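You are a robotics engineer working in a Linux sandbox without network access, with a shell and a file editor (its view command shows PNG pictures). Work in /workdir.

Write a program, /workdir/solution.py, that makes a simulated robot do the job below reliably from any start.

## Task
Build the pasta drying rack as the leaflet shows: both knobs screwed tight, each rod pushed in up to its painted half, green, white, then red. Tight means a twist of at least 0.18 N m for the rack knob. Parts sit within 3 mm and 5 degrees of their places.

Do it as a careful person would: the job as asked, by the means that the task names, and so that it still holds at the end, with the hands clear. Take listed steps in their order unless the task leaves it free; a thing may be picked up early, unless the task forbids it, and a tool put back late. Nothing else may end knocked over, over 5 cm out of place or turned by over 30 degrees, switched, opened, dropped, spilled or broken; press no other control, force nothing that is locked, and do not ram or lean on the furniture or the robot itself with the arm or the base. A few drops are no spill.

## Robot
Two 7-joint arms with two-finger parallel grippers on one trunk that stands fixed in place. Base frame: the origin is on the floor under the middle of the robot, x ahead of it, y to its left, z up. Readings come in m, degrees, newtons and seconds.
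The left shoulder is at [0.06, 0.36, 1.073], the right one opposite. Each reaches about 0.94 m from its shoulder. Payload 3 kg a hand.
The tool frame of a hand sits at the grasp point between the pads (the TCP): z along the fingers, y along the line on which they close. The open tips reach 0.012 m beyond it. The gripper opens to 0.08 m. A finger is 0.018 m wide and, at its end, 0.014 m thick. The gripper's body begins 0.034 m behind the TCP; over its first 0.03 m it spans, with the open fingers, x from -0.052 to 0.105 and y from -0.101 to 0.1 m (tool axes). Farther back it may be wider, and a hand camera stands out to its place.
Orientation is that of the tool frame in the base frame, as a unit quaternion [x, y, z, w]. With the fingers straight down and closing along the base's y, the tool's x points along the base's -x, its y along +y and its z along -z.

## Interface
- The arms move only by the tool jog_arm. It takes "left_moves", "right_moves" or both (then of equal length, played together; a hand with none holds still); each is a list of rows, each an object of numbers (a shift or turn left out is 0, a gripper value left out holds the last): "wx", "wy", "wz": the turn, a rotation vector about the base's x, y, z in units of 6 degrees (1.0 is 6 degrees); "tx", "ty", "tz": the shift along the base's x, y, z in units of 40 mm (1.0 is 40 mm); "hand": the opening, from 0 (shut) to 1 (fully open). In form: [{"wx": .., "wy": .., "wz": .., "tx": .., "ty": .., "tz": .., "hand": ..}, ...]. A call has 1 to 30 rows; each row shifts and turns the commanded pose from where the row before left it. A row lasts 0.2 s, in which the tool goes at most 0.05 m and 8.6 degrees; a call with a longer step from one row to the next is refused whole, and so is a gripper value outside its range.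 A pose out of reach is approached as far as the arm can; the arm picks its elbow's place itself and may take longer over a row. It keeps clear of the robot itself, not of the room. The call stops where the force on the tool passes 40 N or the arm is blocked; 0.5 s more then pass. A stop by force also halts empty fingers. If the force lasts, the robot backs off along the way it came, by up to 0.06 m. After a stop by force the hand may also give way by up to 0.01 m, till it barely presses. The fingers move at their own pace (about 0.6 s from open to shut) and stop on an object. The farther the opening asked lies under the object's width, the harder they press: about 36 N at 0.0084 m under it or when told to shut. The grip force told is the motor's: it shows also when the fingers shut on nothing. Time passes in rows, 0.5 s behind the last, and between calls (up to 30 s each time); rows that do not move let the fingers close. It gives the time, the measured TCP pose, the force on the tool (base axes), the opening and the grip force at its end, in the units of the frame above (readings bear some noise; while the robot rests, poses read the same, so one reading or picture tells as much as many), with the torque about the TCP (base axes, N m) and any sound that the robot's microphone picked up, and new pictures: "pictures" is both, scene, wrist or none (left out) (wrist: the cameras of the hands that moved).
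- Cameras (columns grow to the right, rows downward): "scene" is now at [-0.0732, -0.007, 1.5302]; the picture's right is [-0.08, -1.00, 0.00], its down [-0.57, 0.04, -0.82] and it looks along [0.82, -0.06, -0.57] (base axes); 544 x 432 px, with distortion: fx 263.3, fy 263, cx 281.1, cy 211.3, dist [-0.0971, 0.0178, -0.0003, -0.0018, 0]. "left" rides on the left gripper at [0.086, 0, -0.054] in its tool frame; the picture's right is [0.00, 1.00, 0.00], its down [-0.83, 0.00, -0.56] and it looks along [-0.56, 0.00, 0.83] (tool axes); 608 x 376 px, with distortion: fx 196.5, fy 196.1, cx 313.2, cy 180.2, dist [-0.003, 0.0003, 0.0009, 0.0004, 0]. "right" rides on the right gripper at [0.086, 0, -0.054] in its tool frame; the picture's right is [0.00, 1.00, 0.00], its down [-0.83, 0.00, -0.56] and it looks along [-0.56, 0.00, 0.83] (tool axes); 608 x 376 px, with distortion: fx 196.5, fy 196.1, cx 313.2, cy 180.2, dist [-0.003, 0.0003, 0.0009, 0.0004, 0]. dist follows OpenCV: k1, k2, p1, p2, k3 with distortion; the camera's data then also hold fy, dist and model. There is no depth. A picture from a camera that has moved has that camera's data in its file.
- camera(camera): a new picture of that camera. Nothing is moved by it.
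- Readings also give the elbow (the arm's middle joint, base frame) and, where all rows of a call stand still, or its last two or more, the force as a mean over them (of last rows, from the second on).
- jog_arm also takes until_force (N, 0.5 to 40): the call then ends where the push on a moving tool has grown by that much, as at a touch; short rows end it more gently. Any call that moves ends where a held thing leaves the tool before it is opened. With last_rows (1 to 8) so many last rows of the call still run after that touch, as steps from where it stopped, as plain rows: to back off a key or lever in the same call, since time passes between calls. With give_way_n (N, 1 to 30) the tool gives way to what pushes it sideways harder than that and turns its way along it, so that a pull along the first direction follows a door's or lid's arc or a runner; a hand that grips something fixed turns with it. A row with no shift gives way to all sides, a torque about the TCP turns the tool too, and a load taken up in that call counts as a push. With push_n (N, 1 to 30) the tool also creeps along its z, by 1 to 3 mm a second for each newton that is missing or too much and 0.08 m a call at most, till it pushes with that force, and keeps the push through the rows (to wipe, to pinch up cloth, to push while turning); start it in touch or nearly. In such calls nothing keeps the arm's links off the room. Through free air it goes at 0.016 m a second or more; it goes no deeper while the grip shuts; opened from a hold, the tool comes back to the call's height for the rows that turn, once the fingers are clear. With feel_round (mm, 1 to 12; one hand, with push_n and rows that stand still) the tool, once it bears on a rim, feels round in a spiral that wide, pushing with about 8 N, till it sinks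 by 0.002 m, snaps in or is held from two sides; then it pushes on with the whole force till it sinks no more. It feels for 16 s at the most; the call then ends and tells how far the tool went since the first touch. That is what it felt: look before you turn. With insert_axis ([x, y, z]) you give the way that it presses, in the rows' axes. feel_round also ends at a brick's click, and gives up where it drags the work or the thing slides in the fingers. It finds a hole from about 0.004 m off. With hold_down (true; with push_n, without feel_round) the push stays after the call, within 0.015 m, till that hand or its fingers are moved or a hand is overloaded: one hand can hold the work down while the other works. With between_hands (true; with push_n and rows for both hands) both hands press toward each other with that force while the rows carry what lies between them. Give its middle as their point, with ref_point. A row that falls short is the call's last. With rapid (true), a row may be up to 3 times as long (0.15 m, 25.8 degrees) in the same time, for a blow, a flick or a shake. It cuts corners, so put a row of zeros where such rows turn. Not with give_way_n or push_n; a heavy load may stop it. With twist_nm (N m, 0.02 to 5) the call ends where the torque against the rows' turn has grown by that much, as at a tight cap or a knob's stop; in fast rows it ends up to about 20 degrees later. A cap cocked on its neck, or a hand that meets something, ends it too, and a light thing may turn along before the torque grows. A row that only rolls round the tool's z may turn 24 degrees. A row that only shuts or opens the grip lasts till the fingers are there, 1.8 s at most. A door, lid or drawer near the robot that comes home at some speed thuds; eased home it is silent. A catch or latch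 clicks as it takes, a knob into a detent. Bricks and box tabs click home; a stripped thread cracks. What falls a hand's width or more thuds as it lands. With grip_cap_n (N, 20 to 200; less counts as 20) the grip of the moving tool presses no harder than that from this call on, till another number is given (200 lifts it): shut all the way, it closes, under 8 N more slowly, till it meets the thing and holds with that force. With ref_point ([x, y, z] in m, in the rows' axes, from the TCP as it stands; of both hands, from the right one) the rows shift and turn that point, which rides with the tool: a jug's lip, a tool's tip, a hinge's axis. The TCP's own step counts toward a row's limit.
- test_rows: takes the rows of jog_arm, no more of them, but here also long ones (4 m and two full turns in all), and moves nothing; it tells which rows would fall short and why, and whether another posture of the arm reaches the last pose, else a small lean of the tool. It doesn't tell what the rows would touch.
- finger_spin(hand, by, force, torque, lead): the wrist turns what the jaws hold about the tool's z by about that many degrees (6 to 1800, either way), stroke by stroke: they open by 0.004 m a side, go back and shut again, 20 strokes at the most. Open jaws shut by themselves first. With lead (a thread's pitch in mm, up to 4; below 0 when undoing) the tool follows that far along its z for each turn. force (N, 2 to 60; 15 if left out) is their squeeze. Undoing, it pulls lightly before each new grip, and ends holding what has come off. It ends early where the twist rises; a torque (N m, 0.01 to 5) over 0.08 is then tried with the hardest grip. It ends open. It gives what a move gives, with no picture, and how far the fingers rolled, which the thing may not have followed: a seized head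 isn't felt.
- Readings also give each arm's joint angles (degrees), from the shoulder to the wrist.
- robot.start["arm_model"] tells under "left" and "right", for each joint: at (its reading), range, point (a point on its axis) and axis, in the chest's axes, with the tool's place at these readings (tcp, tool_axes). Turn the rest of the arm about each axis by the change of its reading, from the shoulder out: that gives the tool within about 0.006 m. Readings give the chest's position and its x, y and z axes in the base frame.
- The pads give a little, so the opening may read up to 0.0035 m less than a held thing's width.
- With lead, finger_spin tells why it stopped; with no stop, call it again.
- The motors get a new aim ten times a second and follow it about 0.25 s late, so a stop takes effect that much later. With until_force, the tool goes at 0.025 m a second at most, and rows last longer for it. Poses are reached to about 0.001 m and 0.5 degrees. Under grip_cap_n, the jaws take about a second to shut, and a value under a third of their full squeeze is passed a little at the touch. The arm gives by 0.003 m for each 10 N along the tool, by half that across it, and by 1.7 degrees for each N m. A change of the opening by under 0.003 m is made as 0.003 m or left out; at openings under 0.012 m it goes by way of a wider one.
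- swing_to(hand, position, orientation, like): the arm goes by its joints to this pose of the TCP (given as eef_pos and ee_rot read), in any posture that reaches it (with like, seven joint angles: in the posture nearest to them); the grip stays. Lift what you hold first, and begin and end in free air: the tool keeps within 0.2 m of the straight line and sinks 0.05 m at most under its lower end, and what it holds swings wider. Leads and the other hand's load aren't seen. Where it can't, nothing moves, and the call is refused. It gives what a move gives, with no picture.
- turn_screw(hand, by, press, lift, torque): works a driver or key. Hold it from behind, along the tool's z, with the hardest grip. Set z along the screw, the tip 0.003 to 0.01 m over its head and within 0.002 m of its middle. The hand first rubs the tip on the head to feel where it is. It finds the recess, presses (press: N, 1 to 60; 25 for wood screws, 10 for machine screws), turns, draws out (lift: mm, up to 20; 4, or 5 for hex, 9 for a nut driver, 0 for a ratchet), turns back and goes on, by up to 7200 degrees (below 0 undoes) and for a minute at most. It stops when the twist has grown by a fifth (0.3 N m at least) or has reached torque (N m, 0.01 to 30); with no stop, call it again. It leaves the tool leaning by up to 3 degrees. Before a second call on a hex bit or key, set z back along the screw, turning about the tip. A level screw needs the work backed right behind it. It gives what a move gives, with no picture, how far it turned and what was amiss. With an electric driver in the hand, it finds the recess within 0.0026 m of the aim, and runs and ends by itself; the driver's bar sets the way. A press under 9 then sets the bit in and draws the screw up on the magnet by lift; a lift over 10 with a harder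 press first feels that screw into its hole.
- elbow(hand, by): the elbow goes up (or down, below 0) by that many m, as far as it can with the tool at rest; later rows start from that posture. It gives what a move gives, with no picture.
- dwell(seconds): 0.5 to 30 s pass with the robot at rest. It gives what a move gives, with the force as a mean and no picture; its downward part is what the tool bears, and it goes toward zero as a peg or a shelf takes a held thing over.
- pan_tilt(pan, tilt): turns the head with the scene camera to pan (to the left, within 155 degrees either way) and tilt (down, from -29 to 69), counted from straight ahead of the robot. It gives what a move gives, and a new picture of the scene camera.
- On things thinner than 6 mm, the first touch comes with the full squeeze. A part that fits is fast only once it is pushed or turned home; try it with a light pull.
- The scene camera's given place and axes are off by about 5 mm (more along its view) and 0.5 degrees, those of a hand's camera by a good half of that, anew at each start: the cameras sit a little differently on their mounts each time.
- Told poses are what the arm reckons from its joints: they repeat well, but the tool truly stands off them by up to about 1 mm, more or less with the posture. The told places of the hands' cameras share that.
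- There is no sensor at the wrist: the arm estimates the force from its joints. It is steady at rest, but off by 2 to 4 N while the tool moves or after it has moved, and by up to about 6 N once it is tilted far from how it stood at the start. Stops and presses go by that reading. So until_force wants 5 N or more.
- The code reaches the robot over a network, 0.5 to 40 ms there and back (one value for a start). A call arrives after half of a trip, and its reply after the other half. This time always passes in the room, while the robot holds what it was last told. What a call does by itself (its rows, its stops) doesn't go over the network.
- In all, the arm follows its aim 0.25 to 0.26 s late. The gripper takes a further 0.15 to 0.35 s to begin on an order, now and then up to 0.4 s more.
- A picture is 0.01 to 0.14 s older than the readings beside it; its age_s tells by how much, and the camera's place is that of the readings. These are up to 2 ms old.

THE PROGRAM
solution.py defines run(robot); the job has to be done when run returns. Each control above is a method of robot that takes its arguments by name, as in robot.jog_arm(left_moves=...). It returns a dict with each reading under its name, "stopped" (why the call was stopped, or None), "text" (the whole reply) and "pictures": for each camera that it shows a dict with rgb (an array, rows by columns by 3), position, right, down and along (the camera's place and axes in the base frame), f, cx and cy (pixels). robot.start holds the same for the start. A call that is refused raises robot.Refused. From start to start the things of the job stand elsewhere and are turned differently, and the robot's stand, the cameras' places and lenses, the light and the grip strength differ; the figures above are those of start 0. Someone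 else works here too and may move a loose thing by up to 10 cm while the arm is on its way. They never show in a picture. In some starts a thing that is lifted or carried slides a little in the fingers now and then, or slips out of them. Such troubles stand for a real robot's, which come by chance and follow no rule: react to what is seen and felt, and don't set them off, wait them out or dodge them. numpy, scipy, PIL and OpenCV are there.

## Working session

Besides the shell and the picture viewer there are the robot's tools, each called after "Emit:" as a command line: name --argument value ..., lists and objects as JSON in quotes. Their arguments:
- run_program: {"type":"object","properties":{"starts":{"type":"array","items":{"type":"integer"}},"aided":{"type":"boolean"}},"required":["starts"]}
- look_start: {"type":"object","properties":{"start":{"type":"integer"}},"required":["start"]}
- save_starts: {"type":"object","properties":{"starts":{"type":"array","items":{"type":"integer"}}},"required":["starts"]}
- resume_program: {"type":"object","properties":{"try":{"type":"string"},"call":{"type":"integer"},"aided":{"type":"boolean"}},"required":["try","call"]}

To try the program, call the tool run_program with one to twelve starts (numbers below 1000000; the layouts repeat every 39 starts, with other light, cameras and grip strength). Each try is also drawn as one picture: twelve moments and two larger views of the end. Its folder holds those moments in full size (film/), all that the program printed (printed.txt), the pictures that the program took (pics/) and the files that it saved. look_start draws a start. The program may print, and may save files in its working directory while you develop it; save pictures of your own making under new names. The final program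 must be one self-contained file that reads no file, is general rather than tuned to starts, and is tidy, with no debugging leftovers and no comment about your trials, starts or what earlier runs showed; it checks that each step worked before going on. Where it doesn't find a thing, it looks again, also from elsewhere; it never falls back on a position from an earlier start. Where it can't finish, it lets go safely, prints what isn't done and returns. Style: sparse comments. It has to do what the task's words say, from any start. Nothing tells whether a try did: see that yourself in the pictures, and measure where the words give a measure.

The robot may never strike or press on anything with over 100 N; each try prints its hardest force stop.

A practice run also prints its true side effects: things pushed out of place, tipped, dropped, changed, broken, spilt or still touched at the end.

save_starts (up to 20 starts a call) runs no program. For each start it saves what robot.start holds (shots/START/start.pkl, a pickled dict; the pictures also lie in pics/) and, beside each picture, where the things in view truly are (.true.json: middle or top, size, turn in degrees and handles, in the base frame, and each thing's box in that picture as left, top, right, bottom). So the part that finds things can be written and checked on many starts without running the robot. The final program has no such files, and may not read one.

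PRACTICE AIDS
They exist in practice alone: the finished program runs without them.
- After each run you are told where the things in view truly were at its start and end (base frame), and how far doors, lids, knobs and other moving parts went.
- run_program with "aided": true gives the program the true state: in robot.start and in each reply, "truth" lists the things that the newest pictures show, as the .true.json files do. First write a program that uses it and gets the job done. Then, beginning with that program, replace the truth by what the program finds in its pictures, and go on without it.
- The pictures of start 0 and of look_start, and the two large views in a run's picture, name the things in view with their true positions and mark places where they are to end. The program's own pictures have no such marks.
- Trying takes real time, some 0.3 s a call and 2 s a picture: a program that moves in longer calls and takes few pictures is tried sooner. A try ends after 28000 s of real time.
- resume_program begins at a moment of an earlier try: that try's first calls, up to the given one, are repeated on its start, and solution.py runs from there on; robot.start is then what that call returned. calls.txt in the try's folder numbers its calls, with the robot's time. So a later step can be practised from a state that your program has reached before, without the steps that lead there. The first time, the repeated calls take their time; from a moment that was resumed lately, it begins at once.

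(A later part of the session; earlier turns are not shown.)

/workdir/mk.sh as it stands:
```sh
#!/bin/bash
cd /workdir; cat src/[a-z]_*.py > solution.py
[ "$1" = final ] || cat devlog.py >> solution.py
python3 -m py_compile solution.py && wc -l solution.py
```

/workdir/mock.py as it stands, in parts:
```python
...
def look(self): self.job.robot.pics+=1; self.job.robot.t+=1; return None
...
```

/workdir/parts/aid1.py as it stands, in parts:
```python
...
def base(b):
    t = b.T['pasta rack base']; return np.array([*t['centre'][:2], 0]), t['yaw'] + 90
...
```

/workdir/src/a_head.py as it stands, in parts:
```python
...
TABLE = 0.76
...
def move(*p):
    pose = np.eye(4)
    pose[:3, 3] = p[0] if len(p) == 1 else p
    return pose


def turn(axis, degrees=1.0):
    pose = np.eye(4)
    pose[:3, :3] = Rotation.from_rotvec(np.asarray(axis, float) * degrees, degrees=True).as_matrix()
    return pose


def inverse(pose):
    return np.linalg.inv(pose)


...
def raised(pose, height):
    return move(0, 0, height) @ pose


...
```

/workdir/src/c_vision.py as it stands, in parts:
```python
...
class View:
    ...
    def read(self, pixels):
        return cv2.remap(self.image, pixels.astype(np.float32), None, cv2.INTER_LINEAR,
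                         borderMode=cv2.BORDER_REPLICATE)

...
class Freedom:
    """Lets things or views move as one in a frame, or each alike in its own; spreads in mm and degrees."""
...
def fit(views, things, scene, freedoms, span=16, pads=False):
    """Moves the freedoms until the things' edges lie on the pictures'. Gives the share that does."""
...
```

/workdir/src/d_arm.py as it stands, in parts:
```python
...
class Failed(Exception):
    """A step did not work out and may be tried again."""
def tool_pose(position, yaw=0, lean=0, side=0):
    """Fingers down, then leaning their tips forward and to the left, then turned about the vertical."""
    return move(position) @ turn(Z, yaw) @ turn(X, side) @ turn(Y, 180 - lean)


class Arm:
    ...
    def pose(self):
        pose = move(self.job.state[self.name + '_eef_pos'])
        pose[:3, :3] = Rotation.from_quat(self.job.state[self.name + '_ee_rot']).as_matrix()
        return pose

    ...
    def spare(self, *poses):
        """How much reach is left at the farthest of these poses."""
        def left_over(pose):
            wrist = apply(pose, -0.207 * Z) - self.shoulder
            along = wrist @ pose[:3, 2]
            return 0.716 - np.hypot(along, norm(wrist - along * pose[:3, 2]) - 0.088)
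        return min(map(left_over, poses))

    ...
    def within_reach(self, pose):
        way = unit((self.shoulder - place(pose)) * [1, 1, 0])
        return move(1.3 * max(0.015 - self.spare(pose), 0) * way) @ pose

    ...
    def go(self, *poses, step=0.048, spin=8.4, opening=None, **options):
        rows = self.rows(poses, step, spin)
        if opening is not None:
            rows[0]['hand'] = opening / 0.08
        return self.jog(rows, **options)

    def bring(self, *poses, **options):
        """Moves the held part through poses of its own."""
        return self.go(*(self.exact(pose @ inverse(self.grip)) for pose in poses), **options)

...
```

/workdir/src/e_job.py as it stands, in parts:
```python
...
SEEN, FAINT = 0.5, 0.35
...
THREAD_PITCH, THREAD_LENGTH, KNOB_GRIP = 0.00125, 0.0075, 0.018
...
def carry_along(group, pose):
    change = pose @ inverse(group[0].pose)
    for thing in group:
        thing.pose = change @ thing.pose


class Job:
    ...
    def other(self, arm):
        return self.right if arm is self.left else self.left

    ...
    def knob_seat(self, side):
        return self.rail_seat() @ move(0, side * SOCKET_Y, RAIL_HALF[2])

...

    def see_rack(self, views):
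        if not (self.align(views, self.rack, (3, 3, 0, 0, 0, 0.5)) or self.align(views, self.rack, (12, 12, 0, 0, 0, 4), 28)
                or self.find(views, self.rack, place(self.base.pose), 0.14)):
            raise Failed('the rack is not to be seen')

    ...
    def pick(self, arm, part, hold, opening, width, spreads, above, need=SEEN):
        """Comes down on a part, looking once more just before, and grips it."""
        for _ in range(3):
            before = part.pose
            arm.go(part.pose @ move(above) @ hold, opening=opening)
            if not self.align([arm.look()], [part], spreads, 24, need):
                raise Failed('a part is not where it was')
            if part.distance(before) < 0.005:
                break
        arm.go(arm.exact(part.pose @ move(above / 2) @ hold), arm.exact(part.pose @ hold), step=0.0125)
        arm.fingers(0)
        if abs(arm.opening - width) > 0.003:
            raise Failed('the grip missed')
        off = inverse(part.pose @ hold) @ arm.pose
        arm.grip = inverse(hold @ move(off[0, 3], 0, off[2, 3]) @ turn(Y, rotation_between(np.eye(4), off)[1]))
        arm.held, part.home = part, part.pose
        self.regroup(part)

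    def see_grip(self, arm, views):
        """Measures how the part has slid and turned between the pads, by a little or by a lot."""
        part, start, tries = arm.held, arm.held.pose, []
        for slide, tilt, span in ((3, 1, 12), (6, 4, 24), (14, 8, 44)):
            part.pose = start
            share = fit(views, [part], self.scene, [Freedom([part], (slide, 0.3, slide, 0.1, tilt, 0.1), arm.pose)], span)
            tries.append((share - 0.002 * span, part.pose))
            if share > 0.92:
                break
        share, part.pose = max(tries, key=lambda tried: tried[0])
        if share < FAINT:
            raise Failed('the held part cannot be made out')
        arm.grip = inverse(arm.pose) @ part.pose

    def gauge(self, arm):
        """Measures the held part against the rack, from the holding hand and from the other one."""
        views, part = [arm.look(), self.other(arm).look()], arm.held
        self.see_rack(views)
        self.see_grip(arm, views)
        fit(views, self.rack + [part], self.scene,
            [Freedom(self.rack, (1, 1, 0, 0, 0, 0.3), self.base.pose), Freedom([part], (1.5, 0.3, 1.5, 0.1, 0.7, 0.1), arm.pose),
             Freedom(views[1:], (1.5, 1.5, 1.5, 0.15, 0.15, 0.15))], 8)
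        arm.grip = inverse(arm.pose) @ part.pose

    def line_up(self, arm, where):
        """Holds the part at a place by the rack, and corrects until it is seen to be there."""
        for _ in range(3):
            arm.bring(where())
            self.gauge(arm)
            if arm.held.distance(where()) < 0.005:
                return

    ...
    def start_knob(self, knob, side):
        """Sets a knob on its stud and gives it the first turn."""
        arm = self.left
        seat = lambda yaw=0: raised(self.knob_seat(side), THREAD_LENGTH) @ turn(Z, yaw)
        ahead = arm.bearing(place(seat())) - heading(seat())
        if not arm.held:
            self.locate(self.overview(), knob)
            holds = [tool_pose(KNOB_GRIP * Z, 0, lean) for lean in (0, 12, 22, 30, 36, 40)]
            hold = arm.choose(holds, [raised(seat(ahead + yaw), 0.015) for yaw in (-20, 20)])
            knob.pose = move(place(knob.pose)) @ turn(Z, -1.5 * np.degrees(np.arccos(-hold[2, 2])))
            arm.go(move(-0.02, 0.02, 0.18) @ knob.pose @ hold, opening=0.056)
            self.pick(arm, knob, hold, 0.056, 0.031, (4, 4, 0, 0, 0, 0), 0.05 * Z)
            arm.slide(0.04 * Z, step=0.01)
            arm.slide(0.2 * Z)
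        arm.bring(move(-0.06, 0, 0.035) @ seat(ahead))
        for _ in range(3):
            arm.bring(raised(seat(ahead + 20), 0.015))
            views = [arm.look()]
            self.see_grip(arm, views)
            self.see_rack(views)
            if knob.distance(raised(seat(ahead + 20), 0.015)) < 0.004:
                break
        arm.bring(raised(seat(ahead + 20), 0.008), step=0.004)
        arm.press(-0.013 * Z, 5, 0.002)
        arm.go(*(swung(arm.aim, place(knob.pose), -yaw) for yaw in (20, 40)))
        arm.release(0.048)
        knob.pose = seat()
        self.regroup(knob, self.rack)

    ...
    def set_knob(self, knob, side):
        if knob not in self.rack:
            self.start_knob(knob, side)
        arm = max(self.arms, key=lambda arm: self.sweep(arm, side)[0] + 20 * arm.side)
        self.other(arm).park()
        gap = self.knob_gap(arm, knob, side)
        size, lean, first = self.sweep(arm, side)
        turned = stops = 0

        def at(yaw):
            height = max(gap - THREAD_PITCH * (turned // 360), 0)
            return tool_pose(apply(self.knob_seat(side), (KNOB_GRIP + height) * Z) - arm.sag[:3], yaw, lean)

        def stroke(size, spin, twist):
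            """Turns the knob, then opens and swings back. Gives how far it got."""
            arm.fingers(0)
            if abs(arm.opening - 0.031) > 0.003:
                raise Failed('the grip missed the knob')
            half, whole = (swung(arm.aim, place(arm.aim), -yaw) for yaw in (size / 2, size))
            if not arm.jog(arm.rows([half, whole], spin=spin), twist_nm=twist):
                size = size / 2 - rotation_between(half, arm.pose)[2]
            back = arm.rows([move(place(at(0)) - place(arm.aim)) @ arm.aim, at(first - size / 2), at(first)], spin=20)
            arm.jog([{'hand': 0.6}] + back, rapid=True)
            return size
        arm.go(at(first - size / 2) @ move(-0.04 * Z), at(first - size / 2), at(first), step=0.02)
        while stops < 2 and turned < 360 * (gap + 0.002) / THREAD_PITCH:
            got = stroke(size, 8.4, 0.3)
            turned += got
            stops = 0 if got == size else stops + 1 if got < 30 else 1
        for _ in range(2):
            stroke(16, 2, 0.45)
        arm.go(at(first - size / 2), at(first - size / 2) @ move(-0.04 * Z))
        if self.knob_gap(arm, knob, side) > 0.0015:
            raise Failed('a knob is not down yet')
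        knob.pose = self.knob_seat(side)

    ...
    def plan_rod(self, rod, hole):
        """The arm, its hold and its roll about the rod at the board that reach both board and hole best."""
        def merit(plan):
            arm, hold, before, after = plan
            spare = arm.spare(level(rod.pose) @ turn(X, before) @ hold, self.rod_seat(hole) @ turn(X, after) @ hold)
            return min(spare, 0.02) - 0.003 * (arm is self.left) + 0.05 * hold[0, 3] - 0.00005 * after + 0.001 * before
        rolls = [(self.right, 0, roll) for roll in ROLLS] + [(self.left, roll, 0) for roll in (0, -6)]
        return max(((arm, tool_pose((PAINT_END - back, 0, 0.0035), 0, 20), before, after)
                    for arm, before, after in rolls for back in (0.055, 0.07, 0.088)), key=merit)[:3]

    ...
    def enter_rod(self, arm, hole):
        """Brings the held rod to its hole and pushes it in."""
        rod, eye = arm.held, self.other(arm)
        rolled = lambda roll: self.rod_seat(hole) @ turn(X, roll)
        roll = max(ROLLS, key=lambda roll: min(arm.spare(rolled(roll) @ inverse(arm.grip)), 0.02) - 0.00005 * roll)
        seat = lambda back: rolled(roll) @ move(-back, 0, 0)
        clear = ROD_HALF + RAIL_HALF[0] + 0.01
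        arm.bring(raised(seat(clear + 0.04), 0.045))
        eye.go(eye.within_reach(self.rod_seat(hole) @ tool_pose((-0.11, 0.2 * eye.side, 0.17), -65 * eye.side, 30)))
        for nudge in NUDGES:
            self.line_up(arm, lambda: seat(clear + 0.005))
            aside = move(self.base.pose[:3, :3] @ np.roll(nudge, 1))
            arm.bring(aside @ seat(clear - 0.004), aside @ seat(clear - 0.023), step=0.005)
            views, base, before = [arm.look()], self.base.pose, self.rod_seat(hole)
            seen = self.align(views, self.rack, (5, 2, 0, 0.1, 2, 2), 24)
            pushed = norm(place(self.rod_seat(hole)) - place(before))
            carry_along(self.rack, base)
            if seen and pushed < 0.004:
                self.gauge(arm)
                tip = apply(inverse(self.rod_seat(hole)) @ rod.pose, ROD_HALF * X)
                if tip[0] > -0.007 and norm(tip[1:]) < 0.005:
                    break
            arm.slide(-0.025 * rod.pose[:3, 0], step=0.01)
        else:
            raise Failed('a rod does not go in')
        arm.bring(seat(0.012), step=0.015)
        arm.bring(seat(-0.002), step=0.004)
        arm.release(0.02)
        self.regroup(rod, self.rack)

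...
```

```bash
cd /workdir && python3 - <<'E'
p='src/e_job.py'; s=open(p).read()
def rep(a,b,n=1):
    global s
    assert s.count(a)==n,(a,s.count(a)); s=s.replace(a,b)
rep('''    def see_rack(self, views):
''','''    def see_rack(self, views):
        carry_along(self.rack, raised(self.base.pose, TABLE - self.base.pose[2, 3]))
''')
old=s[s.index("    def see_grip(self"):s.index("    def line_up(self")]
rep(old,'''    def see_grip(self, arm, views):
        """Measures how the part has slid and turned between the pads, by a little or by a lot."""
        part, tries = arm.held, []
        starts = [(0, 3, 1.2, 12)] + [(tilt, 3, 1.2, 12) for tilt in (2.5, -2.5, 5, 7.5, 10)]
        for tilt, slide, swing, span in starts + [(0, 6, 4, 24), (0, 14, 8, 44)]:
            part.pose = arm.pose @ turn(Y, tilt) @ arm.grip
            freedom = Freedom([part], (slide, 0.3, slide, 0.1, swing, 0.1), arm.pose)
            share = fit(views, [part], self.scene, [freedom], span)
            tries.append((share - 0.002 * span - 0.008 * abs(tilt), part.pose))
            if share > 0.92:
                break
        share, part.pose = max(tries, key=lambda tried: tried[0])
        if share < FAINT:
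            raise Failed('the held part cannot be made out')
        arm.grip = inverse(arm.pose) @ part.pose

    def gauge(self, arm):
        """Measures the held part against the rack, from the holding hand and from the other one."""
        views, part = [arm.look(), self.other(arm).look()], arm.held
        self.see_rack(views)
        self.see_grip(arm, views)
        freedoms = [Freedom(self.rack, (1.5, 1, 1, 0, 0, 0.3), self.base.pose),
                    Freedom([part], (1.5, 0.3, 1.5, 0.1, 0.7, 0.1), arm.pose),
                    Freedom(views[1:], (1.5, 1.5, 1.5, 0.15, 0.15, 0.15))]
        fit(views, self.rack + [part], self.scene, freedoms, 8)
        arm.grip = inverse(arm.pose) @ part.pose

''')
old=s[s.index("        for _ in range(3):\n            arm.bring(raised(seat(ahead + 20), 0.015))"):s.index("        arm.bring(raised(seat(ahead + 20), 0.008), step=0.004)")]
rep(old,'''        eye.go(eye.within_reach(self.knob_seat(side) @ tool_pose((-0.1, -0.2, 0.09), 60, 40)))
        self.line_up(arm, lambda: raised(seat(ahead + 20), 0.015))
''')
rep('''        """Sets a knob on its stud and gives it the first turn."""
        arm = self.left
''','''        """Sets a knob on its stud and gives it the first turn."""
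        arm, eye = self.arms
''')
old=s[s.index("        while stops < 2"):s.index("        arm.go(at(first - size / 2), at(first - size / 2) @ move(-0.04 * Z))")]
rep(old,'''        while turned < due + 600:
            got = stroke(size, 8.4 if turned + size < due - 200 else 4, 0.3)
            turned += got
            if got < size and stroke(16, 2, 0.3) < 16:
                break
        stroke(16, 2, 0.45)
''')
rep("        turned = stops = 0\n","        turned, due = 0, 360 * gap / THREAD_PITCH\n")
rep("(0.055, 0.07, 0.088)","(0.055, 0.066, 0.076)")
rep("tool_pose((-0.11, 0.2 * eye.side, 0.17), -65 * eye.side, 30)","tool_pose((-0.11, 0.19 * eye.side, 0.12), -65 * eye.side, 40)")
rep("self.line_up(arm, lambda: seat(clear + 0.005))","self.line_up(arm, lambda: raised(seat(clear + 0.005), 0.018))")
rep("            arm.bring(aside @ seat(clear - 0.004), aside @ seat(clear - 0.023), step=0.005)","            arm.bring(*(aside @ seat(clear - gone) for gone in (-0.005, 0.004, 0.023)), step=0.005)")
open(p,'w').write(s)
E
export OMP_NUM_THREADS=1; (python3 mock.py $(seq 0 19) > v/ma.txt 2>&1 & python3 mock.py $(seq 20 38) > v/mb.txt 2>&1; wait); grep -v "^The rack" v/ma.txt | tail -n +2 | grep -v "c [0-9]*p; The" | cut -c1-170; echo; grep -v "^The rack" v/mb.txt | grep -v "c [0-9]*p; The"| cut -c1-170
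```

```text
19: 869s 311c 96p; 
draw_base_near:856 finger base 2 [(0, 7), (0, 9)]
enter_rod:1024<set_rod:1061 held g rail 20 [(-13, 0), (-13, 1), (-13, 2)]
enter_rod:1024<set_rod:1061 held r rail 20 [(-13, 0), (-13, 1), (-13, 2)]
enter_rod:1024<set_rod:1061 held w rail 20 [(-13, 0), (-13, 1), (-13, 2)]
enter_rod:1037<set_rod:1061 held g rail 20 [(-12, 0), (-12, 1), (-12, 2)]
enter_rod:1037<set_rod:1061 held r rail 20 [(-12, 0), (-12, 1), (-12, 2)]
enter_rod:1037<set_rod:1061 held w rail 20 [(-12, 0), (-12, 1), (-12, 2)]
enter_rod:1038<set_rod:1061 held g rail 20 [(-13, 0), (-13, 1), (-13, 2)]
enter_rod:1038<set_rod:1061 held r rail 20 [(-13, 0), (-13, 1), (-13, 2)]
enter_rod:1038<set_rod:1061 held w rail 20 [(-13, 0), (-13, 1), (-13, 2)]
enter_rod:1039<set_rod:1061 finger g 10 [(1, 3), (1, 4), (1, 6)]
enter_rod:1039<set_rod:1061 finger r 2 [(1, 2), (1, 19)]
enter_rod:1039<set_rod:1061 finger w 8 [(1, 2), (1, 3), (1, 4)]
pick:751<set_rail:888 body post 3 [(5, 7), (5, 9), (5, 16)]
pick:756<set_rail:888 body post 3 [(5, 7), (5, 9), (5, 16)]
pick:756<set_rail:888 body rail 20 [(-8, 0), (-8, 1), (-8, 2)]
pick:756<start_knob:911 body pb 6 [(8, 0), (8, 1), (8, 5)]
pick:756<start_knob:911 table 6 [(11, 0), (11, 1), (11, 5)]
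pick:757<set_rail:888 body post 3 [(5, 7), (5, 9), (5, 16)]
pick:757<set_rail:888 body rail 20 [(-8, 0), (-8, 1), (-8, 2)]
pick:757<start_knob:911 body pb 6 [(8, 0), (8, 1), (8, 5)]
pick:757<start_knob:911 table 6 [(11, 0), (11, 1), (11, 5)]
put_down:808<set_post:878 held post base 20 [(-10, 0), (-10, 1), (-10, 2)]
put_down:808<set_rail:893 held rail post 20 [(0, 0), (0, 1), (0, 2)]
set_knob:975 body rail 7 [(4, 2), (4, 3), (4, 4)]
set_post:872 held post pb 20 [(-7, 0), (-7, 1), (-7, 2)]
set_rail:889 body post 3 [(5, 7), (5, 9), (5, 16)]
set_rail:891 body post 2 [(5, 7), (5, 9)]
set_rail:894 body rail 20 [(-8, 0), (-8, 1), (-8, 2)]

38: 975s 388c 98p; 
draw_base_near:856 finger base 1 [(0, 35)]
enter_rod:1024<set_rod:1061 held g rail 19 [(-13, 20), (-13, 21), (-13, 22)]
enter_rod:1024<set_rod:1061 held r rail 19 [(-13, 20), (-13, 21), (-13, 22)]
enter_rod:1024<set_rod:1061 held w rail 19 [(-13, 20), (-13, 21), (-13, 22)]
enter_rod:1037<set_rod:1061 held g rail 19 [(-12, 20), (-12, 21), (-12, 22)]
enter_rod:1037<set_rod:1061 held r rail 19 [(-12, 20), (-12, 21), (-12, 22)]
enter_rod:1037<set_rod:1061 held w rail 19 [(-12, 20), (-12, 21), (-12, 22)]
enter_rod:1038<set_rod:1061 held g rail 19 [(-13, 20), (-13, 21), (-13, 22)]
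enter_rod:1038<set_rod:1061 held r rail 19 [(-13, 20), (-13, 21), (-13, 22)]
enter_rod:1038<set_rod:1061 held w rail 19 [(-13, 20), (-13, 21), (-13, 22)]
enter_rod:1038<set_rod:1061 reach 1 [(0, 28)]
enter_rod:1039<set_rod:1061 finger g 7 [(1, 20), (1, 21), (1, 22)]
enter_rod:1039<set_rod:1061 finger w 14 [(1, 22), (1, 23), (1, 25)]
enter_rod:1039<set_rod:1061 reach 1 [(0, 28)]
pick:751<set_rail:888 body post 8 [(5, 23), (5, 25), (5, 26)]
pick:756<set_rail:888 body post 8 [(5, 23), (5, 25), (5, 26)]
pick:756<set_rail:888 body rail 19 [(-8, 20), (-8, 21), (-8, 22)]
pick:756<start_knob:911 body pb 2 [(8, 35), (8, 36)]
pick:756<start_knob:911 table 3 [(11, 24), (11, 35), (11, 36)]
pick:757<set_rail:888 body post 8 [(5, 23), (5, 25), (5, 26)]
pick:757<set_rail:888 body rail 19 [(-8, 20), (-8, 21), (-8, 22)]
pick:757<start_knob:911 body pb 2 [(8, 35), (8, 36)]
pick:757<start_knob:911 table 3 [(11, 24), (11, 35), (11, 36)]
put_down:808<set_post:878 held post base 19 [(-10, 20), (-10, 21), (-10, 22)]
put_down:808<set_rail:893 held rail post 19 [(0, 20), (0, 21), (0, 22)]
set_knob:975 body rail 7 [(4, 22), (4, 29), (4, 30)]
set_post:872 held post pb 19 [(-7, 20), (-7, 21), (-7, 22)]
set_rail:889 body post 8 [(5, 23), (5, 25), (5, 26)]
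set_rail:891 body post 6 [(5, 23), (5, 25), (5, 27)]
set_rail:894 body rail 19 [(-8, 20), (-8, 21), (-8, 22)]
```

```bash
cd /workdir && python3 - <<'E'
p='src/e_job.py'; s=open(p).read()
def rep(a,b,n=1):
    global s
    assert s.count(a)==n,(a,s.count(a)); s=s.replace(a,b)
rep('''        arm.bring(seat(0.012), step=0.015)
        arm.bring(seat(-0.002), step=0.004)
''','''        beyond_reach = 1.3 * max(0.007 - arm.spare(seat(0) @ inverse(arm.grip)), 0)
        arm.bring(seat(beyond_reach + 0.012), step=0.015)
        arm.bring(seat(beyond_reach - 0.002), step=0.004)
''')
open(p,'w').write(s)
E
for d in runs/015_start*; do echo -n "${d#runs/015_} "; grep -A2 "look.*rod_gap" $d/log.txt | grep -E "green|white|red" | sed -E 's/.*s ([0-9.]+) [a-z]+ d([0-9.]+) err\[([-0-9.]+).*/\1:\2:\3/' | tr '\n' ' '; echo; done; python3 mock.py 28 | grep reach
```

```text
start0 0.96:0.8:0.5 0.96:0.7:0.7 0.84:0.5:0.5 0.82:1.1:1.0 0.76:1.9:1.3 1.00:2.5:2.0 0.96:2.9:0.6 
start13 1.00:0.4:-0.3 1.00:0.4:-0.8 1.00:1.6:1.5 0.98:0.9:0.8 0.98:0.6:-0.1 0.98:3.0:1.0 1.00:3.3:0.6 
start28 1.00:0.5:-0.2 0.95:2.4:0.8 0.92:1.3:-1.4 0.91:1.2:0.1 0.84:1.9:-2.9 1.00:1.9:0.1 0.98:1.8:-0.4 
start44 1.00:1.0:1.4 0.98:1.2:1.0 0.88:0.6:0.8 0.81:1.2:0.4 0.86:0.8:0.6 0.96:1.1:0.4 0.90:1.3:1.0 
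start48 0.98:1.7:1.1 0.87:1.1:0.7 0.86:0.9:0.4 0.77:0.9:0.0 0.68:2.3:0.2 0.92:1.1:0.2 0.89:0.8:0.1 
start50 0.98:0.9:2.1 0.98:0.7:1.3 0.88:0.7:1.2 0.90:0.7:0.7 0.84:1.0:1.0 0.98:1.0:1.5 0.93:1.4:1.8 
start55 0.98:1.1:0.5 0.98:1.7:0.7 0.90:0.4:0.3 0.82:0.3:0.6 0.77:3.7:2.4 0.95:4.7:2.4 0.76:4.9:0.6 
start58 0.96:0.6:0.7 0.98:0.5:0.3 0.77:0.6:-0.4 0.74:1.0:0.2 0.89:0.5:-0.7 0.98:0.9:-0.9 0.98:0.9:-1.0 
start62 
start7 0.94:0.8:0.9 0.96:1.2:-0.0 0.82:1.4:0.6 0.82:0.7:0.1 0.78:1.4:0.0 0.98:1.0:0.8 0.82:1.2:1.1 
start70 1.00:0.5:0.3 0.98:0.4:1.1 0.84:0.9:0.5 0.80:0.8:-0.2 0.82:0.9:-1.0 1.00:1.6:0.5 0.98:1.1:-0.1 
start73 0.98:0.8:0.5 
```

```bash
cd /workdir && ./mk.sh && cp -r src old/src_v3
```

```text
1173 solution.py
```

Emit:
run_program --starts '[62,73,44,103,104,113,116,80,84,92,98,107]' --aided true

```text
start 62: the program ran to its end; ended at 916 s after 554 calls; force stops 0; side effects: none; picture: runs/016_start62/film.png
truly, at the start (base frame, m): rack post middle [0.789, 0.398, 0.89], turned -90.0 degrees; rack post middle [0.861, 0.398, 0.89], turned -90.0 degrees; rack rail middle [0.732, 0.133, 0.797], turned -90.0 degrees; green drying rod middle [0.785, -0.116, 0.79], turned -90.0 degrees; green drying rod middle [0.785, -0.258, 0.79], turned -90.0 degrees; white drying rod middle [0.785, -0.08, 0.79], turned -90.0 degrees; white drying rod middle [0.785, -0.188, 0.79], turned -90.0 degrees; white drying rod middle [0.785, -0.296, 0.79], turned -90.0 degrees; red drying rod middle [0.785, -0.152, 0.79], turned -90.0 degrees; red drying rod middle [0.785, -0.224, 0.79], turned -90.0 degrees; rack knob middle [0.71, 0.478, 0.807], turned -90.0 degrees; rack knob middle [0.71, 0.398, 0.807], turned -90.0 degrees; rail board middle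 [0.732, 0.133, 0.771], turned -90.0 degrees; rod board middle [0.785, -0.187, 0.774], turned -90.0 degrees; pasta rack base middle [0.87, 0.133, 0.779], turned -90.0 degrees
truly, at the end (base frame, m): rack post middle [0.848, -0.007, 0.881], turned -91.0 degrees; rack post middle [0.846, 0.274, 0.881], turned -91.0 degrees; rack rail middle [0.847, 0.134, 0.973], turned -89.0 degrees; green drying rod middle [0.845, 0.239, 0.973], turned -89.0 degrees; green drying rod middle [0.845, 0.204, 0.973], turned -88.0 degrees; white drying rod middle [0.846, 0.168, 0.973], turned -87.0 degrees; white drying rod middle [0.846, 0.133, 0.973], turned -89.0 degrees; white drying rod middle [0.847, 0.099, 0.973], turned -89.0 degrees; red drying rod middle [0.847, 0.063, 0.973], turned -89.0 degrees; red drying rod middle [0.847, 0.029, 0.973], turned -89.0 degrees; rack knob middle [0.848, -0.007, 1.001], turned -62.0 degrees; rack knob middle [0.846, 0.274, 1.001], turned -65.0 degrees; post board middle [0.785, 0.453, 0.783], turned -90.0 degrees
The rack is built.

start 73: the program ran to its end; ended at 967 s after 577 calls; force stops 0; side effects: none; picture: runs/016_start73/film.png
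truly, at the start (base frame, m): rack post middle [0.789, 0.398, 0.89], turned -90.0 degrees; rack post middle [0.861, 0.398, 0.89], turned -90.0 degrees; rack rail middle [0.732, 0.133, 0.797], turned -90.0 degrees; green drying rod middle [0.758, -0.114, 0.79], turned -90.0 degrees; green drying rod middle [0.757, -0.255, 0.79], turned -90.0 degrees; white drying rod middle [0.758, -0.078, 0.79], turned -90.0 degrees; white drying rod middle [0.758, -0.186, 0.79], turned -90.0 degrees; white drying rod middle [0.757, -0.294, 0.79], turned -90.0 degrees; red drying rod middle [0.758, -0.15, 0.79], turned -90.0 degrees; red drying rod middle [0.757, -0.222, 0.79], turned -90.0 degrees; rack knob middle [0.71, 0.478, 0.807], turned -90.0 degrees; rack knob middle [0.71, 0.398, 0.807], turned -90.0 degrees; rail board middle [0.732, 0.133, 0.771], turned -90.0 degrees; rod board middle [0.758, -0.184, 0.774], turned -90.0 degrees; post board middle [0.785, 0.453, 0.783], turned -90.0 degrees; pasta rack base middle [0.87, 0.133, 0.779], turned -90.0 degrees
truly, at the end (base frame, m): rack post middle [0.846, -0.007, 0.881], turned -91.0 degrees; rack post middle [0.846, 0.272, 0.881], turned -91.0 degrees; rack rail middle [0.846, 0.133, 0.973], turned -90.0 degrees; green drying rod middle [0.846, 0.238, 0.973], turned -89.0 degrees; green drying rod middle [0.846, 0.203, 0.973], turned -88.0 degrees; white drying rod middle [0.846, 0.168, 0.973], turned -87.0 degrees; white drying rod middle [0.846, 0.133, 0.973], turned -89.0 degrees; white drying rod middle [0.845, 0.098, 0.973], turned -89.0 degrees; red drying rod middle [0.846, 0.063, 0.973], turned -89.0 degrees; red drying rod middle [0.846, 0.027, 0.973], turned -89.0 degrees; rack knob middle [0.846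, -0.007, 1.001], turned -59.0 degrees; rack knob middle [0.846, 0.272, 1.001], turned -66.0 degrees; post board middle [0.785, 0.453, 0.783], turned -90.0 degrees
The rack is built.

start 44: the program ran to its end; ended at 892 s after 531 calls; force stops 0; side effects: none; picture: runs/016_start44/film.png
truly, at the start (base frame, m): rack post middle [0.739, 0.298, 0.89], turned -90.0 degrees; rack post middle [0.811, 0.298, 0.89], turned -90.0 degrees; rack rail middle [0.682, 0.033, 0.797], turned -90.0 degrees; green drying rod middle [0.706, -0.207, 0.79], turned -91.0 degrees; green drying rod middle [0.702, -0.349, 0.79], turned -91.0 degrees; white drying rod middle [0.707, -0.171, 0.79], turned -91.0 degrees; white drying rod middle [0.704, -0.279, 0.79], turned -91.0 degrees; white drying rod middle [0.701, -0.387, 0.79], turned -91.0 degrees; red drying rod middle [0.705, -0.243, 0.79], turned -91.0 degrees; red drying rod middle [0.703, -0.315, 0.79], turned -91.0 degrees; rack knob middle [0.66, 0.378, 0.807], turned -90.0 degrees; rack knob middle [0.66, 0.298, 0.807], turned -90.0 degrees; rail board middle [0.682, 0.033, 0.771], turned -90.0 degrees; post board middle [0.735, 0.353, 0.783], turned -90.0 degrees; pasta rack base middle [0.82, 0.033, 0.779], turned -90.0 degrees; rod board middle [0.704, -0.278, 0.774], turned -91.0 degrees
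truly, at the end (base frame, m): rack post middle [0.82, -0.106, 0.881], turned -91.0 degrees; rack post middle [0.819, 0.175, 0.882], turned -91.0 degrees; rack rail middle [0.82, 0.035, 0.973], turned -90.0 degrees; green drying rod middle [0.819, 0.139, 0.973], turned -88.0 degrees; green drying rod middle [0.819, 0.105, 0.973], turned -90.0 degrees; white drying rod middle [0.819, 0.069, 0.973], turned -89.0 degrees; white drying rod middle [0.819, 0.034, 0.973], turned -90.0 degrees; white drying rod middle [0.82, -0.001, 0.973], turned -90.0 degrees; red drying rod middle [0.82, -0.035, 0.973], turned -89.0 degrees; red drying rod middle [0.82, -0.07, 0.973], turned -90.0 degrees; rack knob middle [0.82, -0.106, 1.001], turned -52.0 degrees; rack knob middle [0.819, 0.175, 1.001], turned -67.0 degrees; post board middle [0.735, 0.353, 0.783], turned -90.0 degrees
Trouble: a part slipped out of the fingers
The rack is built.

start 103: the program ran to its end; ended at 945 s after 568 calls; force stops 0; side effects: none; picture: runs/016_start103/film.png
truly, at the start (base frame, m): rack post middle [0.789, 0.398, 0.89], turned -90.0 degrees; rack post middle [0.861, 0.398, 0.89], turned -90.0 degrees; rack rail middle [0.732, 0.133, 0.797], turned -90.0 degrees; green drying rod middle [0.785, -0.116, 0.79], turned -90.0 degrees; green drying rod middle [0.785, -0.258, 0.79], turned -90.0 degrees; white drying rod middle [0.785, -0.08, 0.79], turned -90.0 degrees; white drying rod middle [0.785, -0.188, 0.79], turned -90.0 degrees; white drying rod middle [0.785, -0.296, 0.79], turned -90.0 degrees; red drying rod middle [0.785, -0.152, 0.79], turned -90.0 degrees; red drying rod middle [0.785, -0.224, 0.79], turned -90.0 degrees; rack knob middle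 [0.71, 0.478, 0.807], turned -90.0 degrees; rack knob middle [0.71, 0.398, 0.807], turned -90.0 degrees; rail board middle [0.732, 0.133, 0.771], turned -90.0 degrees; rod board middle [0.785, -0.187, 0.774], turned -90.0 degrees; pasta rack base middle [0.87, 0.133, 0.779], turned -90.0 degrees; post board middle [0.785, 0.453, 0.783], turned -90.0 degrees
truly, at the end (base frame, m): rack post middle [0.849, -0.005, 0.881], turned -90.0 degrees; rack post middle [0.845, 0.274, 0.881], turned -90.0 degrees; rack rail middle [0.846, 0.134, 0.973], turned -89.0 degrees; green drying rod middle [0.845, 0.239, 0.973], turned -89.0 degrees; green drying rod middle [0.845, 0.204, 0.973], turned -88.0 degrees; white drying rod middle [0.846, 0.169, 0.973], turned -88.0 degrees; white drying rod middle [0.846, 0.134, 0.973], turned -88.0 degrees; white drying rod middle [0.847, 0.099, 0.973], turned -88.0 degrees; red drying rod middle [0.847, 0.064, 0.973], turned -89.0 degrees; red drying rod middle [0.847, 0.029, 0.973], turned -88.0 degrees; rack knob middle [0.849, -0.005, 1.001], turned -57.0 degrees; rack knob middle [0.845, 0.274, 1.001], turned -63.0 degrees; post board middle [0.785, 0.453, 0.783], turned -90.0 degrees
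The rack is built.

start 104: the program ran to its end; ended at 897 s after 538 calls; force stops 0; side effects: none; picture: runs/016_start104/film.png
truly, at the start (base frame, m): rack post middle [0.789, 0.448, 0.89], turned -90.0 degrees; rack post middle [0.861, 0.448, 0.89], turned -90.0 degrees; rack rail middle [0.732, 0.183, 0.797], turned -90.0 degrees; green drying rod middle [0.78, -0.062, 0.79], turned -91.0 degrees; green drying rod middle [0.776, -0.204, 0.79], turned -91.0 degrees; white drying rod middle [0.781, -0.026, 0.79], turned -91.0 degrees; white drying rod middle [0.778, -0.134, 0.79], turned -91.0 degrees; white drying rod middle [0.775, -0.242, 0.79], turned -91.0 degrees; red drying rod middle [0.779, -0.098, 0.79], turned -91.0 degrees; red drying rod middle [0.777, -0.17, 0.79], turned -91.0 degrees; rack knob middle [0.71, 0.528, 0.807], turned -90.0 degrees; rack knob middle [0.71, 0.448, 0.807], turned -90.0 degrees; rod board middle [0.778, -0.133, 0.774], turned -91.0 degrees; rail board middle [0.732, 0.183, 0.771], turned -90.0 degrees
truly, at the end (base frame, m): rack post middle [0.852, 0.043, 0.881], turned -91.0 degrees; rack post middle [0.85, 0.323, 0.881], turned -90.0 degrees; rack rail middle [0.851, 0.184, 0.973], turned -90.0 degrees; green drying rod middle [0.849, 0.289, 0.973], turned -89.0 degrees; green drying rod middle [0.85, 0.254, 0.973], turned -90.0 degrees; white drying rod middle [0.85, 0.218, 0.973], turned -88.0 degrees; white drying rod middle [0.85, 0.184, 0.973], turned -87.0 degrees; white drying rod middle [0.849, 0.148, 0.973], turned -87.0 degrees; red drying rod middle [0.85, 0.113, 0.973], turned -88.0 degrees; red drying rod middle [0.852, 0.078, 0.973], turned -80.0 degrees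; rack knob middle [0.852, 0.043, 1.001], turned -101.0 degrees; rack knob middle [0.85, 0.323, 1.001], turned -63.0 degrees; post board middle [0.785, 0.503, 0.783], turned -90.0 degrees
The rack is built.

start 113: the program ran to its end; ended at 867 s after 518 calls; force stops 0; side effects: none; picture: runs/016_start113/film.png
truly, at the start (base frame, m): rack post middle [0.798, 0.295, 0.89], turned -90.0 degrees; rack post middle [0.87, 0.294, 0.89], turned -90.0 degrees; rack rail middle [0.732, 0.033, 0.797], turned -90.0 degrees; green drying rod middle [0.785, -0.216, 0.79], turned -90.0 degrees; green drying rod middle [0.785, -0.358, 0.79], turned -90.0 degrees; white drying rod middle [0.785, -0.18, 0.79], turned -90.0 degrees; white drying rod middle [0.785, -0.288, 0.79], turned -90.0 degrees; white drying rod middle [0.785, -0.396, 0.79], turned -90.0 degrees; red drying rod middle [0.785, -0.252, 0.79], turned -90.0 degrees; red drying rod middle [0.785, -0.324, 0.79], turned -90.0 degrees; rack knob middle [0.72, 0.375, 0.807], turned -90.0 degrees; rack knob middle [0.719, 0.295, 0.807], turned -90.0 degrees; rail board middle [0.732, 0.033, 0.771], turned -90.0 degrees; post board middle [0.794, 0.35, 0.783], turned -90.0 degrees; pasta rack base middle [0.87, 0.033, 0.779], turned -90.0 degrees
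truly, at the end (base frame, m): rack post middle [0.83, -0.105, 0.881], turned -91.0 degrees; rack post middle [0.829, 0.175, 0.881], turned -91.0 degrees; rack rail middle [0.829, 0.035, 0.973], turned -89.0 degrees; green drying rod middle [0.828, 0.14, 0.973], turned -88.0 degrees; green drying rod middle [0.828, 0.105, 0.973], turned -90.0 degrees; white drying rod middle [0.828, 0.07, 0.973], turned -89.0 degrees; white drying rod middle [0.829, 0.035, 0.973], turned -89.0 degrees; white drying rod middle [0.829, 0.0, 0.973], turned -89.0 degrees; red drying rod middle [0.83, -0.035, 0.973], turned -89.0 degrees; red drying rod middle [0.83, -0.069, 0.973], turned -89.0 degrees; rack knob middle [0.83, -0.105, 1.001], turned -50.0 degrees; rack knob middle [0.828, 0.175, 1.001], turned -72.0 degrees
The rack is built.

start 116: the program ran to its end; ended at 954 s after 568 calls; force stops 0; side effects: none; picture: runs/016_start116/film.png
truly, at the start (base frame, m): rack post middle [0.789, 0.398, 0.89], turned -90.0 degrees; rack post middle [0.861, 0.398, 0.89], turned -90.0 degrees; rack rail middle [0.732, 0.133, 0.797], turned -90.0 degrees; green drying rod middle [0.785, -0.116, 0.79], turned -90.0 degrees; green drying rod middle [0.785, -0.258, 0.79], turned -90.0 degrees; white drying rod middle [0.785, -0.08, 0.79], turned -90.0 degrees; white drying rod middle [0.785, -0.188, 0.79], turned -90.0 degrees; white drying rod middle [0.785, -0.296, 0.79], turned -90.0 degrees; red drying rod middle [0.785, -0.152, 0.79], turned -90.0 degrees; red drying rod middle [0.785, -0.224, 0.79], turned -90.0 degrees; rack knob middle [0.71, 0.478, 0.807], turned -90.0 degrees; rack knob middle [0.71, 0.398, 0.807], turned -90.0 degrees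; rod board middle [0.785, -0.187, 0.774], turned -90.0 degrees; rail board middle [0.732, 0.133, 0.771], turned -90.0 degrees
truly, at the end (base frame, m): rack post middle [0.846, -0.006, 0.881], turned -91.0 degrees; rack post middle [0.846, 0.274, 0.881], turned -91.0 degrees; rack rail middle [0.846, 0.135, 0.973], turned -90.0 degrees; green drying rod middle [0.845, 0.24, 0.973], turned -89.0 degrees; green drying rod middle [0.845, 0.204, 0.973], turned -88.0 degrees; white drying rod middle [0.845, 0.169, 0.973], turned -87.0 degrees; white drying rod middle [0.845, 0.135, 0.973], turned -90.0 degrees; white drying rod middle [0.846, 0.099, 0.973], turned -88.0 degrees; red drying rod middle [0.845, 0.064, 0.973], turned -89.0 degrees; red drying rod middle [0.846, 0.029, 0.973], turned -90.0 degrees; rack knob middle [0.846, -0.006, 1.001], turned -61.0 degrees; rack knob middle [0.846, 0.274, 1.001], turned -64.0 degrees; post board middle [0.785, 0.453, 0.783], turned -90.0 degrees
The rack is built.

start 80: the program ran to its end; ended at 836 s after 488 calls; force stops 0; side effects: none; picture: runs/016_start80/film.png
truly, at the start (base frame, m): rack post middle [0.739, 0.498, 0.89], turned -90.0 degrees; rack post middle [0.811, 0.498, 0.89], turned -90.0 degrees; rack rail middle [0.682, 0.233, 0.797], turned -90.0 degrees; green drying rod middle [0.735, -0.016, 0.79], turned -90.0 degrees; green drying rod middle [0.735, -0.158, 0.79], turned -90.0 degrees; white drying rod middle [0.735, 0.02, 0.79], turned -90.0 degrees; white drying rod middle [0.735, -0.088, 0.79], turned -90.0 degrees; white drying rod middle [0.735, -0.196, 0.79], turned -90.0 degrees; red drying rod middle [0.735, -0.052, 0.79], turned -90.0 degrees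; red drying rod middle [0.735, -0.124, 0.79], turned -90.0 degrees; rack knob middle [0.66, 0.578, 0.807], turned -90.0 degrees; rack knob middle [0.66, 0.498, 0.807], turned -90.0 degrees; rail board middle [0.682, 0.233, 0.771], turned -90.0 degrees; rod board middle [0.735, -0.087, 0.774], turned -90.0 degrees
truly, at the end (base frame, m): rack post middle [0.82, 0.093, 0.881], turned -91.0 degrees; rack post middle [0.82, 0.373, 0.881], turned -91.0 degrees; rack rail middle [0.82, 0.233, 0.973], turned -90.0 degrees; green drying rod middle [0.82, 0.338, 0.973], turned -90.0 degrees; green drying rod middle [0.818, 0.303, 0.973], turned -91.0 degrees; white drying rod middle [0.82, 0.269, 0.973], turned -90.0 degrees; white drying rod middle [0.82, 0.234, 0.973], turned -90.0 degrees; white drying rod middle [0.82, 0.198, 0.973], turned -87.0 degrees; red drying rod middle [0.82, 0.163, 0.973], turned -90.0 degrees; red drying rod middle [0.82, 0.128, 0.973], turned -89.0 degrees; rack knob middle [0.82, 0.093, 1.001], turned -78.0 degrees; rack knob middle [0.82, 0.373, 1.001], turned -77.0 degrees; post board middle [0.735, 0.553, 0.783], turned -90.0 degrees
The rack is built.

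start 84: the program ran to its end; ended at 840 s after 492 calls; force stops 0; side effects: none; picture: runs/016_start84/film.png
truly, at the start (base frame, m): rack post middle [0.739, 0.348, 0.89], turned -90.0 degrees; rack post middle [0.811, 0.348, 0.89], turned -90.0 degrees; rack rail middle [0.682, 0.083, 0.797], turned -90.0 degrees; green drying rod middle [0.727, -0.164, 0.79], turned -90.0 degrees; green drying rod middle [0.726, -0.306, 0.79], turned -91.0 degrees; white drying rod middle [0.728, -0.128, 0.79], turned -90.0 degrees; white drying rod middle [0.727, -0.236, 0.79], turned -90.0 degrees; white drying rod middle [0.726, -0.344, 0.79], turned -90.0 degrees; red drying rod middle [0.727, -0.2, 0.79], turned -90.0 degrees; red drying rod middle [0.727, -0.272, 0.79], turned -90.0 degrees; rack knob middle [0.66, 0.428, 0.807], turned -90.0 degrees; rack knob middle [0.66, 0.348, 0.807], turned -90.0 degrees; rod board middle [0.727, -0.235, 0.774], turned -90.0 degrees; rail board middle [0.682, 0.083, 0.771], turned -90.0 degrees; post board middle [0.735, 0.403, 0.783], turned -90.0 degrees; pasta rack base middle [0.82, 0.083, 0.779], turned -90.0 degrees
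truly, at the end (base frame, m): rack post middle [0.82, -0.057, 0.881], turned -91.0 degrees; rack post middle [0.821, 0.223, 0.881], turned -91.0 degrees; rack rail middle [0.82, 0.084, 0.973], turned -90.0 degrees; green drying rod middle [0.82, 0.188, 0.973], turned -87.0 degrees; green drying rod middle [0.82, 0.153, 0.973], turned -89.0 degrees; white drying rod middle [0.819, 0.118, 0.973], turned -90.0 degrees; white drying rod middle [0.819, 0.083, 0.973], turned -89.0 degrees; white drying rod middle [0.819, 0.048, 0.973], turned -89.0 degrees; red drying rod middle [0.819, 0.013, 0.973], turned -89.0 degrees; red drying rod middle [0.819, -0.022, 0.973], turned -90.0 degrees; rack knob middle [0.82, -0.057, 1.001], turned -62.0 degrees; rack knob middle [0.82, 0.223, 1.001], turned -86.0 degrees; post board middle [0.735, 0.403, 0.783], turned -90.0 degrees
The rack is built.

start 92: the program ran to its end; ended at 845 s after 492 calls; force stops 0; side effects: none; picture: runs/016_start92/film.png
truly, at the start (base frame, m): rack post middle [0.739, 0.348, 0.89], turned -90.0 degrees; rack post middle [0.811, 0.348, 0.89], turned -90.0 degrees; rack rail middle [0.682, 0.083, 0.797], turned -90.0 degrees; green drying rod middle [0.74, -0.161, 0.79], turned -90.0 degrees; green drying rod middle [0.74, -0.303, 0.79], turned -90.0 degrees; white drying rod middle [0.739, -0.125, 0.79], turned -90.0 degrees; white drying rod middle [0.74, -0.233, 0.79], turned -90.0 degrees; white drying rod middle [0.74, -0.341, 0.79], turned -90.0 degrees; red drying rod middle [0.74, -0.197, 0.79], turned -90.0 degrees; red drying rod middle [0.74, -0.269, 0.79], turned -90.0 degrees; rack knob middle [0.66, 0.428, 0.807], turned -90.0 degrees; rack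 knob middle [0.66, 0.348, 0.807], turned -90.0 degrees; rod board middle [0.74, -0.232, 0.774], turned -90.0 degrees; post board middle [0.735, 0.403, 0.783], turned -90.0 degrees; rail board middle [0.682, 0.083, 0.771], turned -90.0 degrees
truly, at the end (base frame, m): rack post middle [0.82, -0.057, 0.881], turned -91.0 degrees; rack post middle [0.821, 0.223, 0.881], turned -92.0 degrees; rack rail middle [0.82, 0.084, 0.973], turned -90.0 degrees; green drying rod middle [0.82, 0.188, 0.973], turned -88.0 degrees; green drying rod middle [0.82, 0.153, 0.973], turned -91.0 degrees; white drying rod middle [0.82, 0.119, 0.973], turned -89.0 degrees; white drying rod middle [0.82, 0.083, 0.973], turned -90.0 degrees; white drying rod middle [0.82, 0.048, 0.973], turned -90.0 degrees; red drying rod middle [0.82, 0.013, 0.973], turned -90.0 degrees; red drying rod middle [0.819, -0.022, 0.973], turned -90.0 degrees; rack knob middle [0.82, -0.057, 1.001], turned -64.0 degrees; rack knob middle [0.821, 0.223, 1.001], turned -90.0 degrees; post board middle [0.735, 0.403, 0.783], turned -90.0 degrees
The rack is built.

start 98: the program ran to its end; ended at 828 s after 482 calls; force stops 0; side effects: none; picture: runs/016_start98/film.png
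truly, at the start (base frame, m): rack post middle [0.739, 0.348, 0.89], turned -90.0 degrees; rack post middle [0.811, 0.348, 0.89], turned -90.0 degrees; rack rail middle [0.682, 0.083, 0.797], turned -90.0 degrees; green drying rod middle [0.735, -0.166, 0.79], turned -90.0 degrees; green drying rod middle [0.735, -0.308, 0.79], turned -90.0 degrees; white drying rod middle [0.735, -0.13, 0.79], turned -90.0 degrees; white drying rod middle [0.735, -0.238, 0.79], turned -90.0 degrees; white drying rod middle [0.735, -0.346, 0.79], turned -90.0 degrees; red drying rod middle [0.735, -0.202, 0.79], turned -90.0 degrees; red drying rod middle [0.735, -0.274, 0.79], turned -90.0 degrees; rack knob middle [0.66, 0.428, 0.807], turned -90.0 degrees; rack knob middle [0.66, 0.348, 0.807], turned -90.0 degrees; rod board middle [0.735, -0.237, 0.774], turned -90.0 degrees; rail board middle [0.682, 0.083, 0.771], turned -90.0 degrees; post board middle [0.735, 0.403, 0.783], turned -90.0 degrees; pasta rack base middle [0.82, 0.083, 0.779], turned -90.0 degrees
truly, at the end (base frame, m): rack post middle [0.819, -0.058, 0.881], turned -92.0 degrees; rack post middle [0.822, 0.222, 0.881], turned -92.0 degrees; rack rail middle [0.82, 0.082, 0.973], turned -90.0 degrees; green drying rod middle [0.821, 0.187, 0.973], turned -87.0 degrees; green drying rod middle [0.821, 0.152, 0.973], turned -90.0 degrees; white drying rod middle [0.82, 0.117, 0.973], turned -90.0 degrees; white drying rod middle [0.82, 0.082, 0.973], turned -90.0 degrees; white drying rod middle [0.82, 0.047, 0.973], turned -90.0 degrees; red drying rod middle [0.82, 0.012, 0.973], turned -90.0 degrees; red drying rod middle [0.82, -0.023, 0.973], turned -90.0 degrees; rack knob middle [0.819, -0.058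, 1.001], turned -65.0 degrees; rack knob middle [0.822, 0.222, 1.001], turned -67.0 degrees; post board middle [0.735, 0.403, 0.783], turned -90.0 degrees
The rack is built.

start 107: the program ran to its end; ended at 840 s after 493 calls; force stops 0; side effects: none; picture: runs/016_start107/film.png
truly, at the start (base frame, m): rack post middle [0.739, 0.398, 0.89], turned -90.0 degrees; rack post middle [0.811, 0.398, 0.89], turned -90.0 degrees; rack rail middle [0.682, 0.133, 0.797], turned -90.0 degrees; green drying rod middle [0.735, -0.116, 0.79], turned -90.0 degrees; green drying rod middle [0.735, -0.258, 0.79], turned -90.0 degrees; white drying rod middle [0.735, -0.08, 0.79], turned -90.0 degrees; white drying rod middle [0.735, -0.188, 0.79], turned -90.0 degrees; white drying rod middle [0.735, -0.296, 0.79], turned -90.0 degrees; red drying rod middle [0.735, -0.152, 0.79], turned -90.0 degrees; red drying rod middle [0.735, -0.224, 0.79], turned -90.0 degrees; rack knob middle [0.66, 0.478, 0.807], turned -90.0 degrees; rack knob middle [0.66, 0.398, 0.807], turned -90.0 degrees; rod board middle [0.735, -0.187, 0.774], turned -90.0 degrees; rail board middle [0.682, 0.133, 0.771], turned -90.0 degrees
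truly, at the end (base frame, m): rack post middle [0.82, -0.007, 0.881], turned -91.0 degrees; rack post middle [0.819, 0.273, 0.881], turned -91.0 degrees; rack rail middle [0.819, 0.133, 0.973], turned -90.0 degrees; green drying rod middle [0.818, 0.238, 0.973], turned -90.0 degrees; green drying rod middle [0.819, 0.203, 0.973], turned -90.0 degrees; white drying rod middle [0.819, 0.168, 0.973], turned -90.0 degrees; white drying rod middle [0.819, 0.132, 0.973], turned -89.0 degrees; white drying rod middle [0.819, 0.098, 0.973], turned -90.0 degrees; red drying rod middle [0.819, 0.063, 0.973], turned -90.0 degrees; red drying rod middle [0.819, 0.028, 0.973], turned -89.0 degrees; rack knob middle [0.82, -0.007, 1.001], turned -67.0 degrees; rack knob middle [0.819, 0.273, 1.001], turned -84.0 degrees; post board middle [0.735, 0.453, 0.783], turned -90.0 degrees
The rack is built.
```

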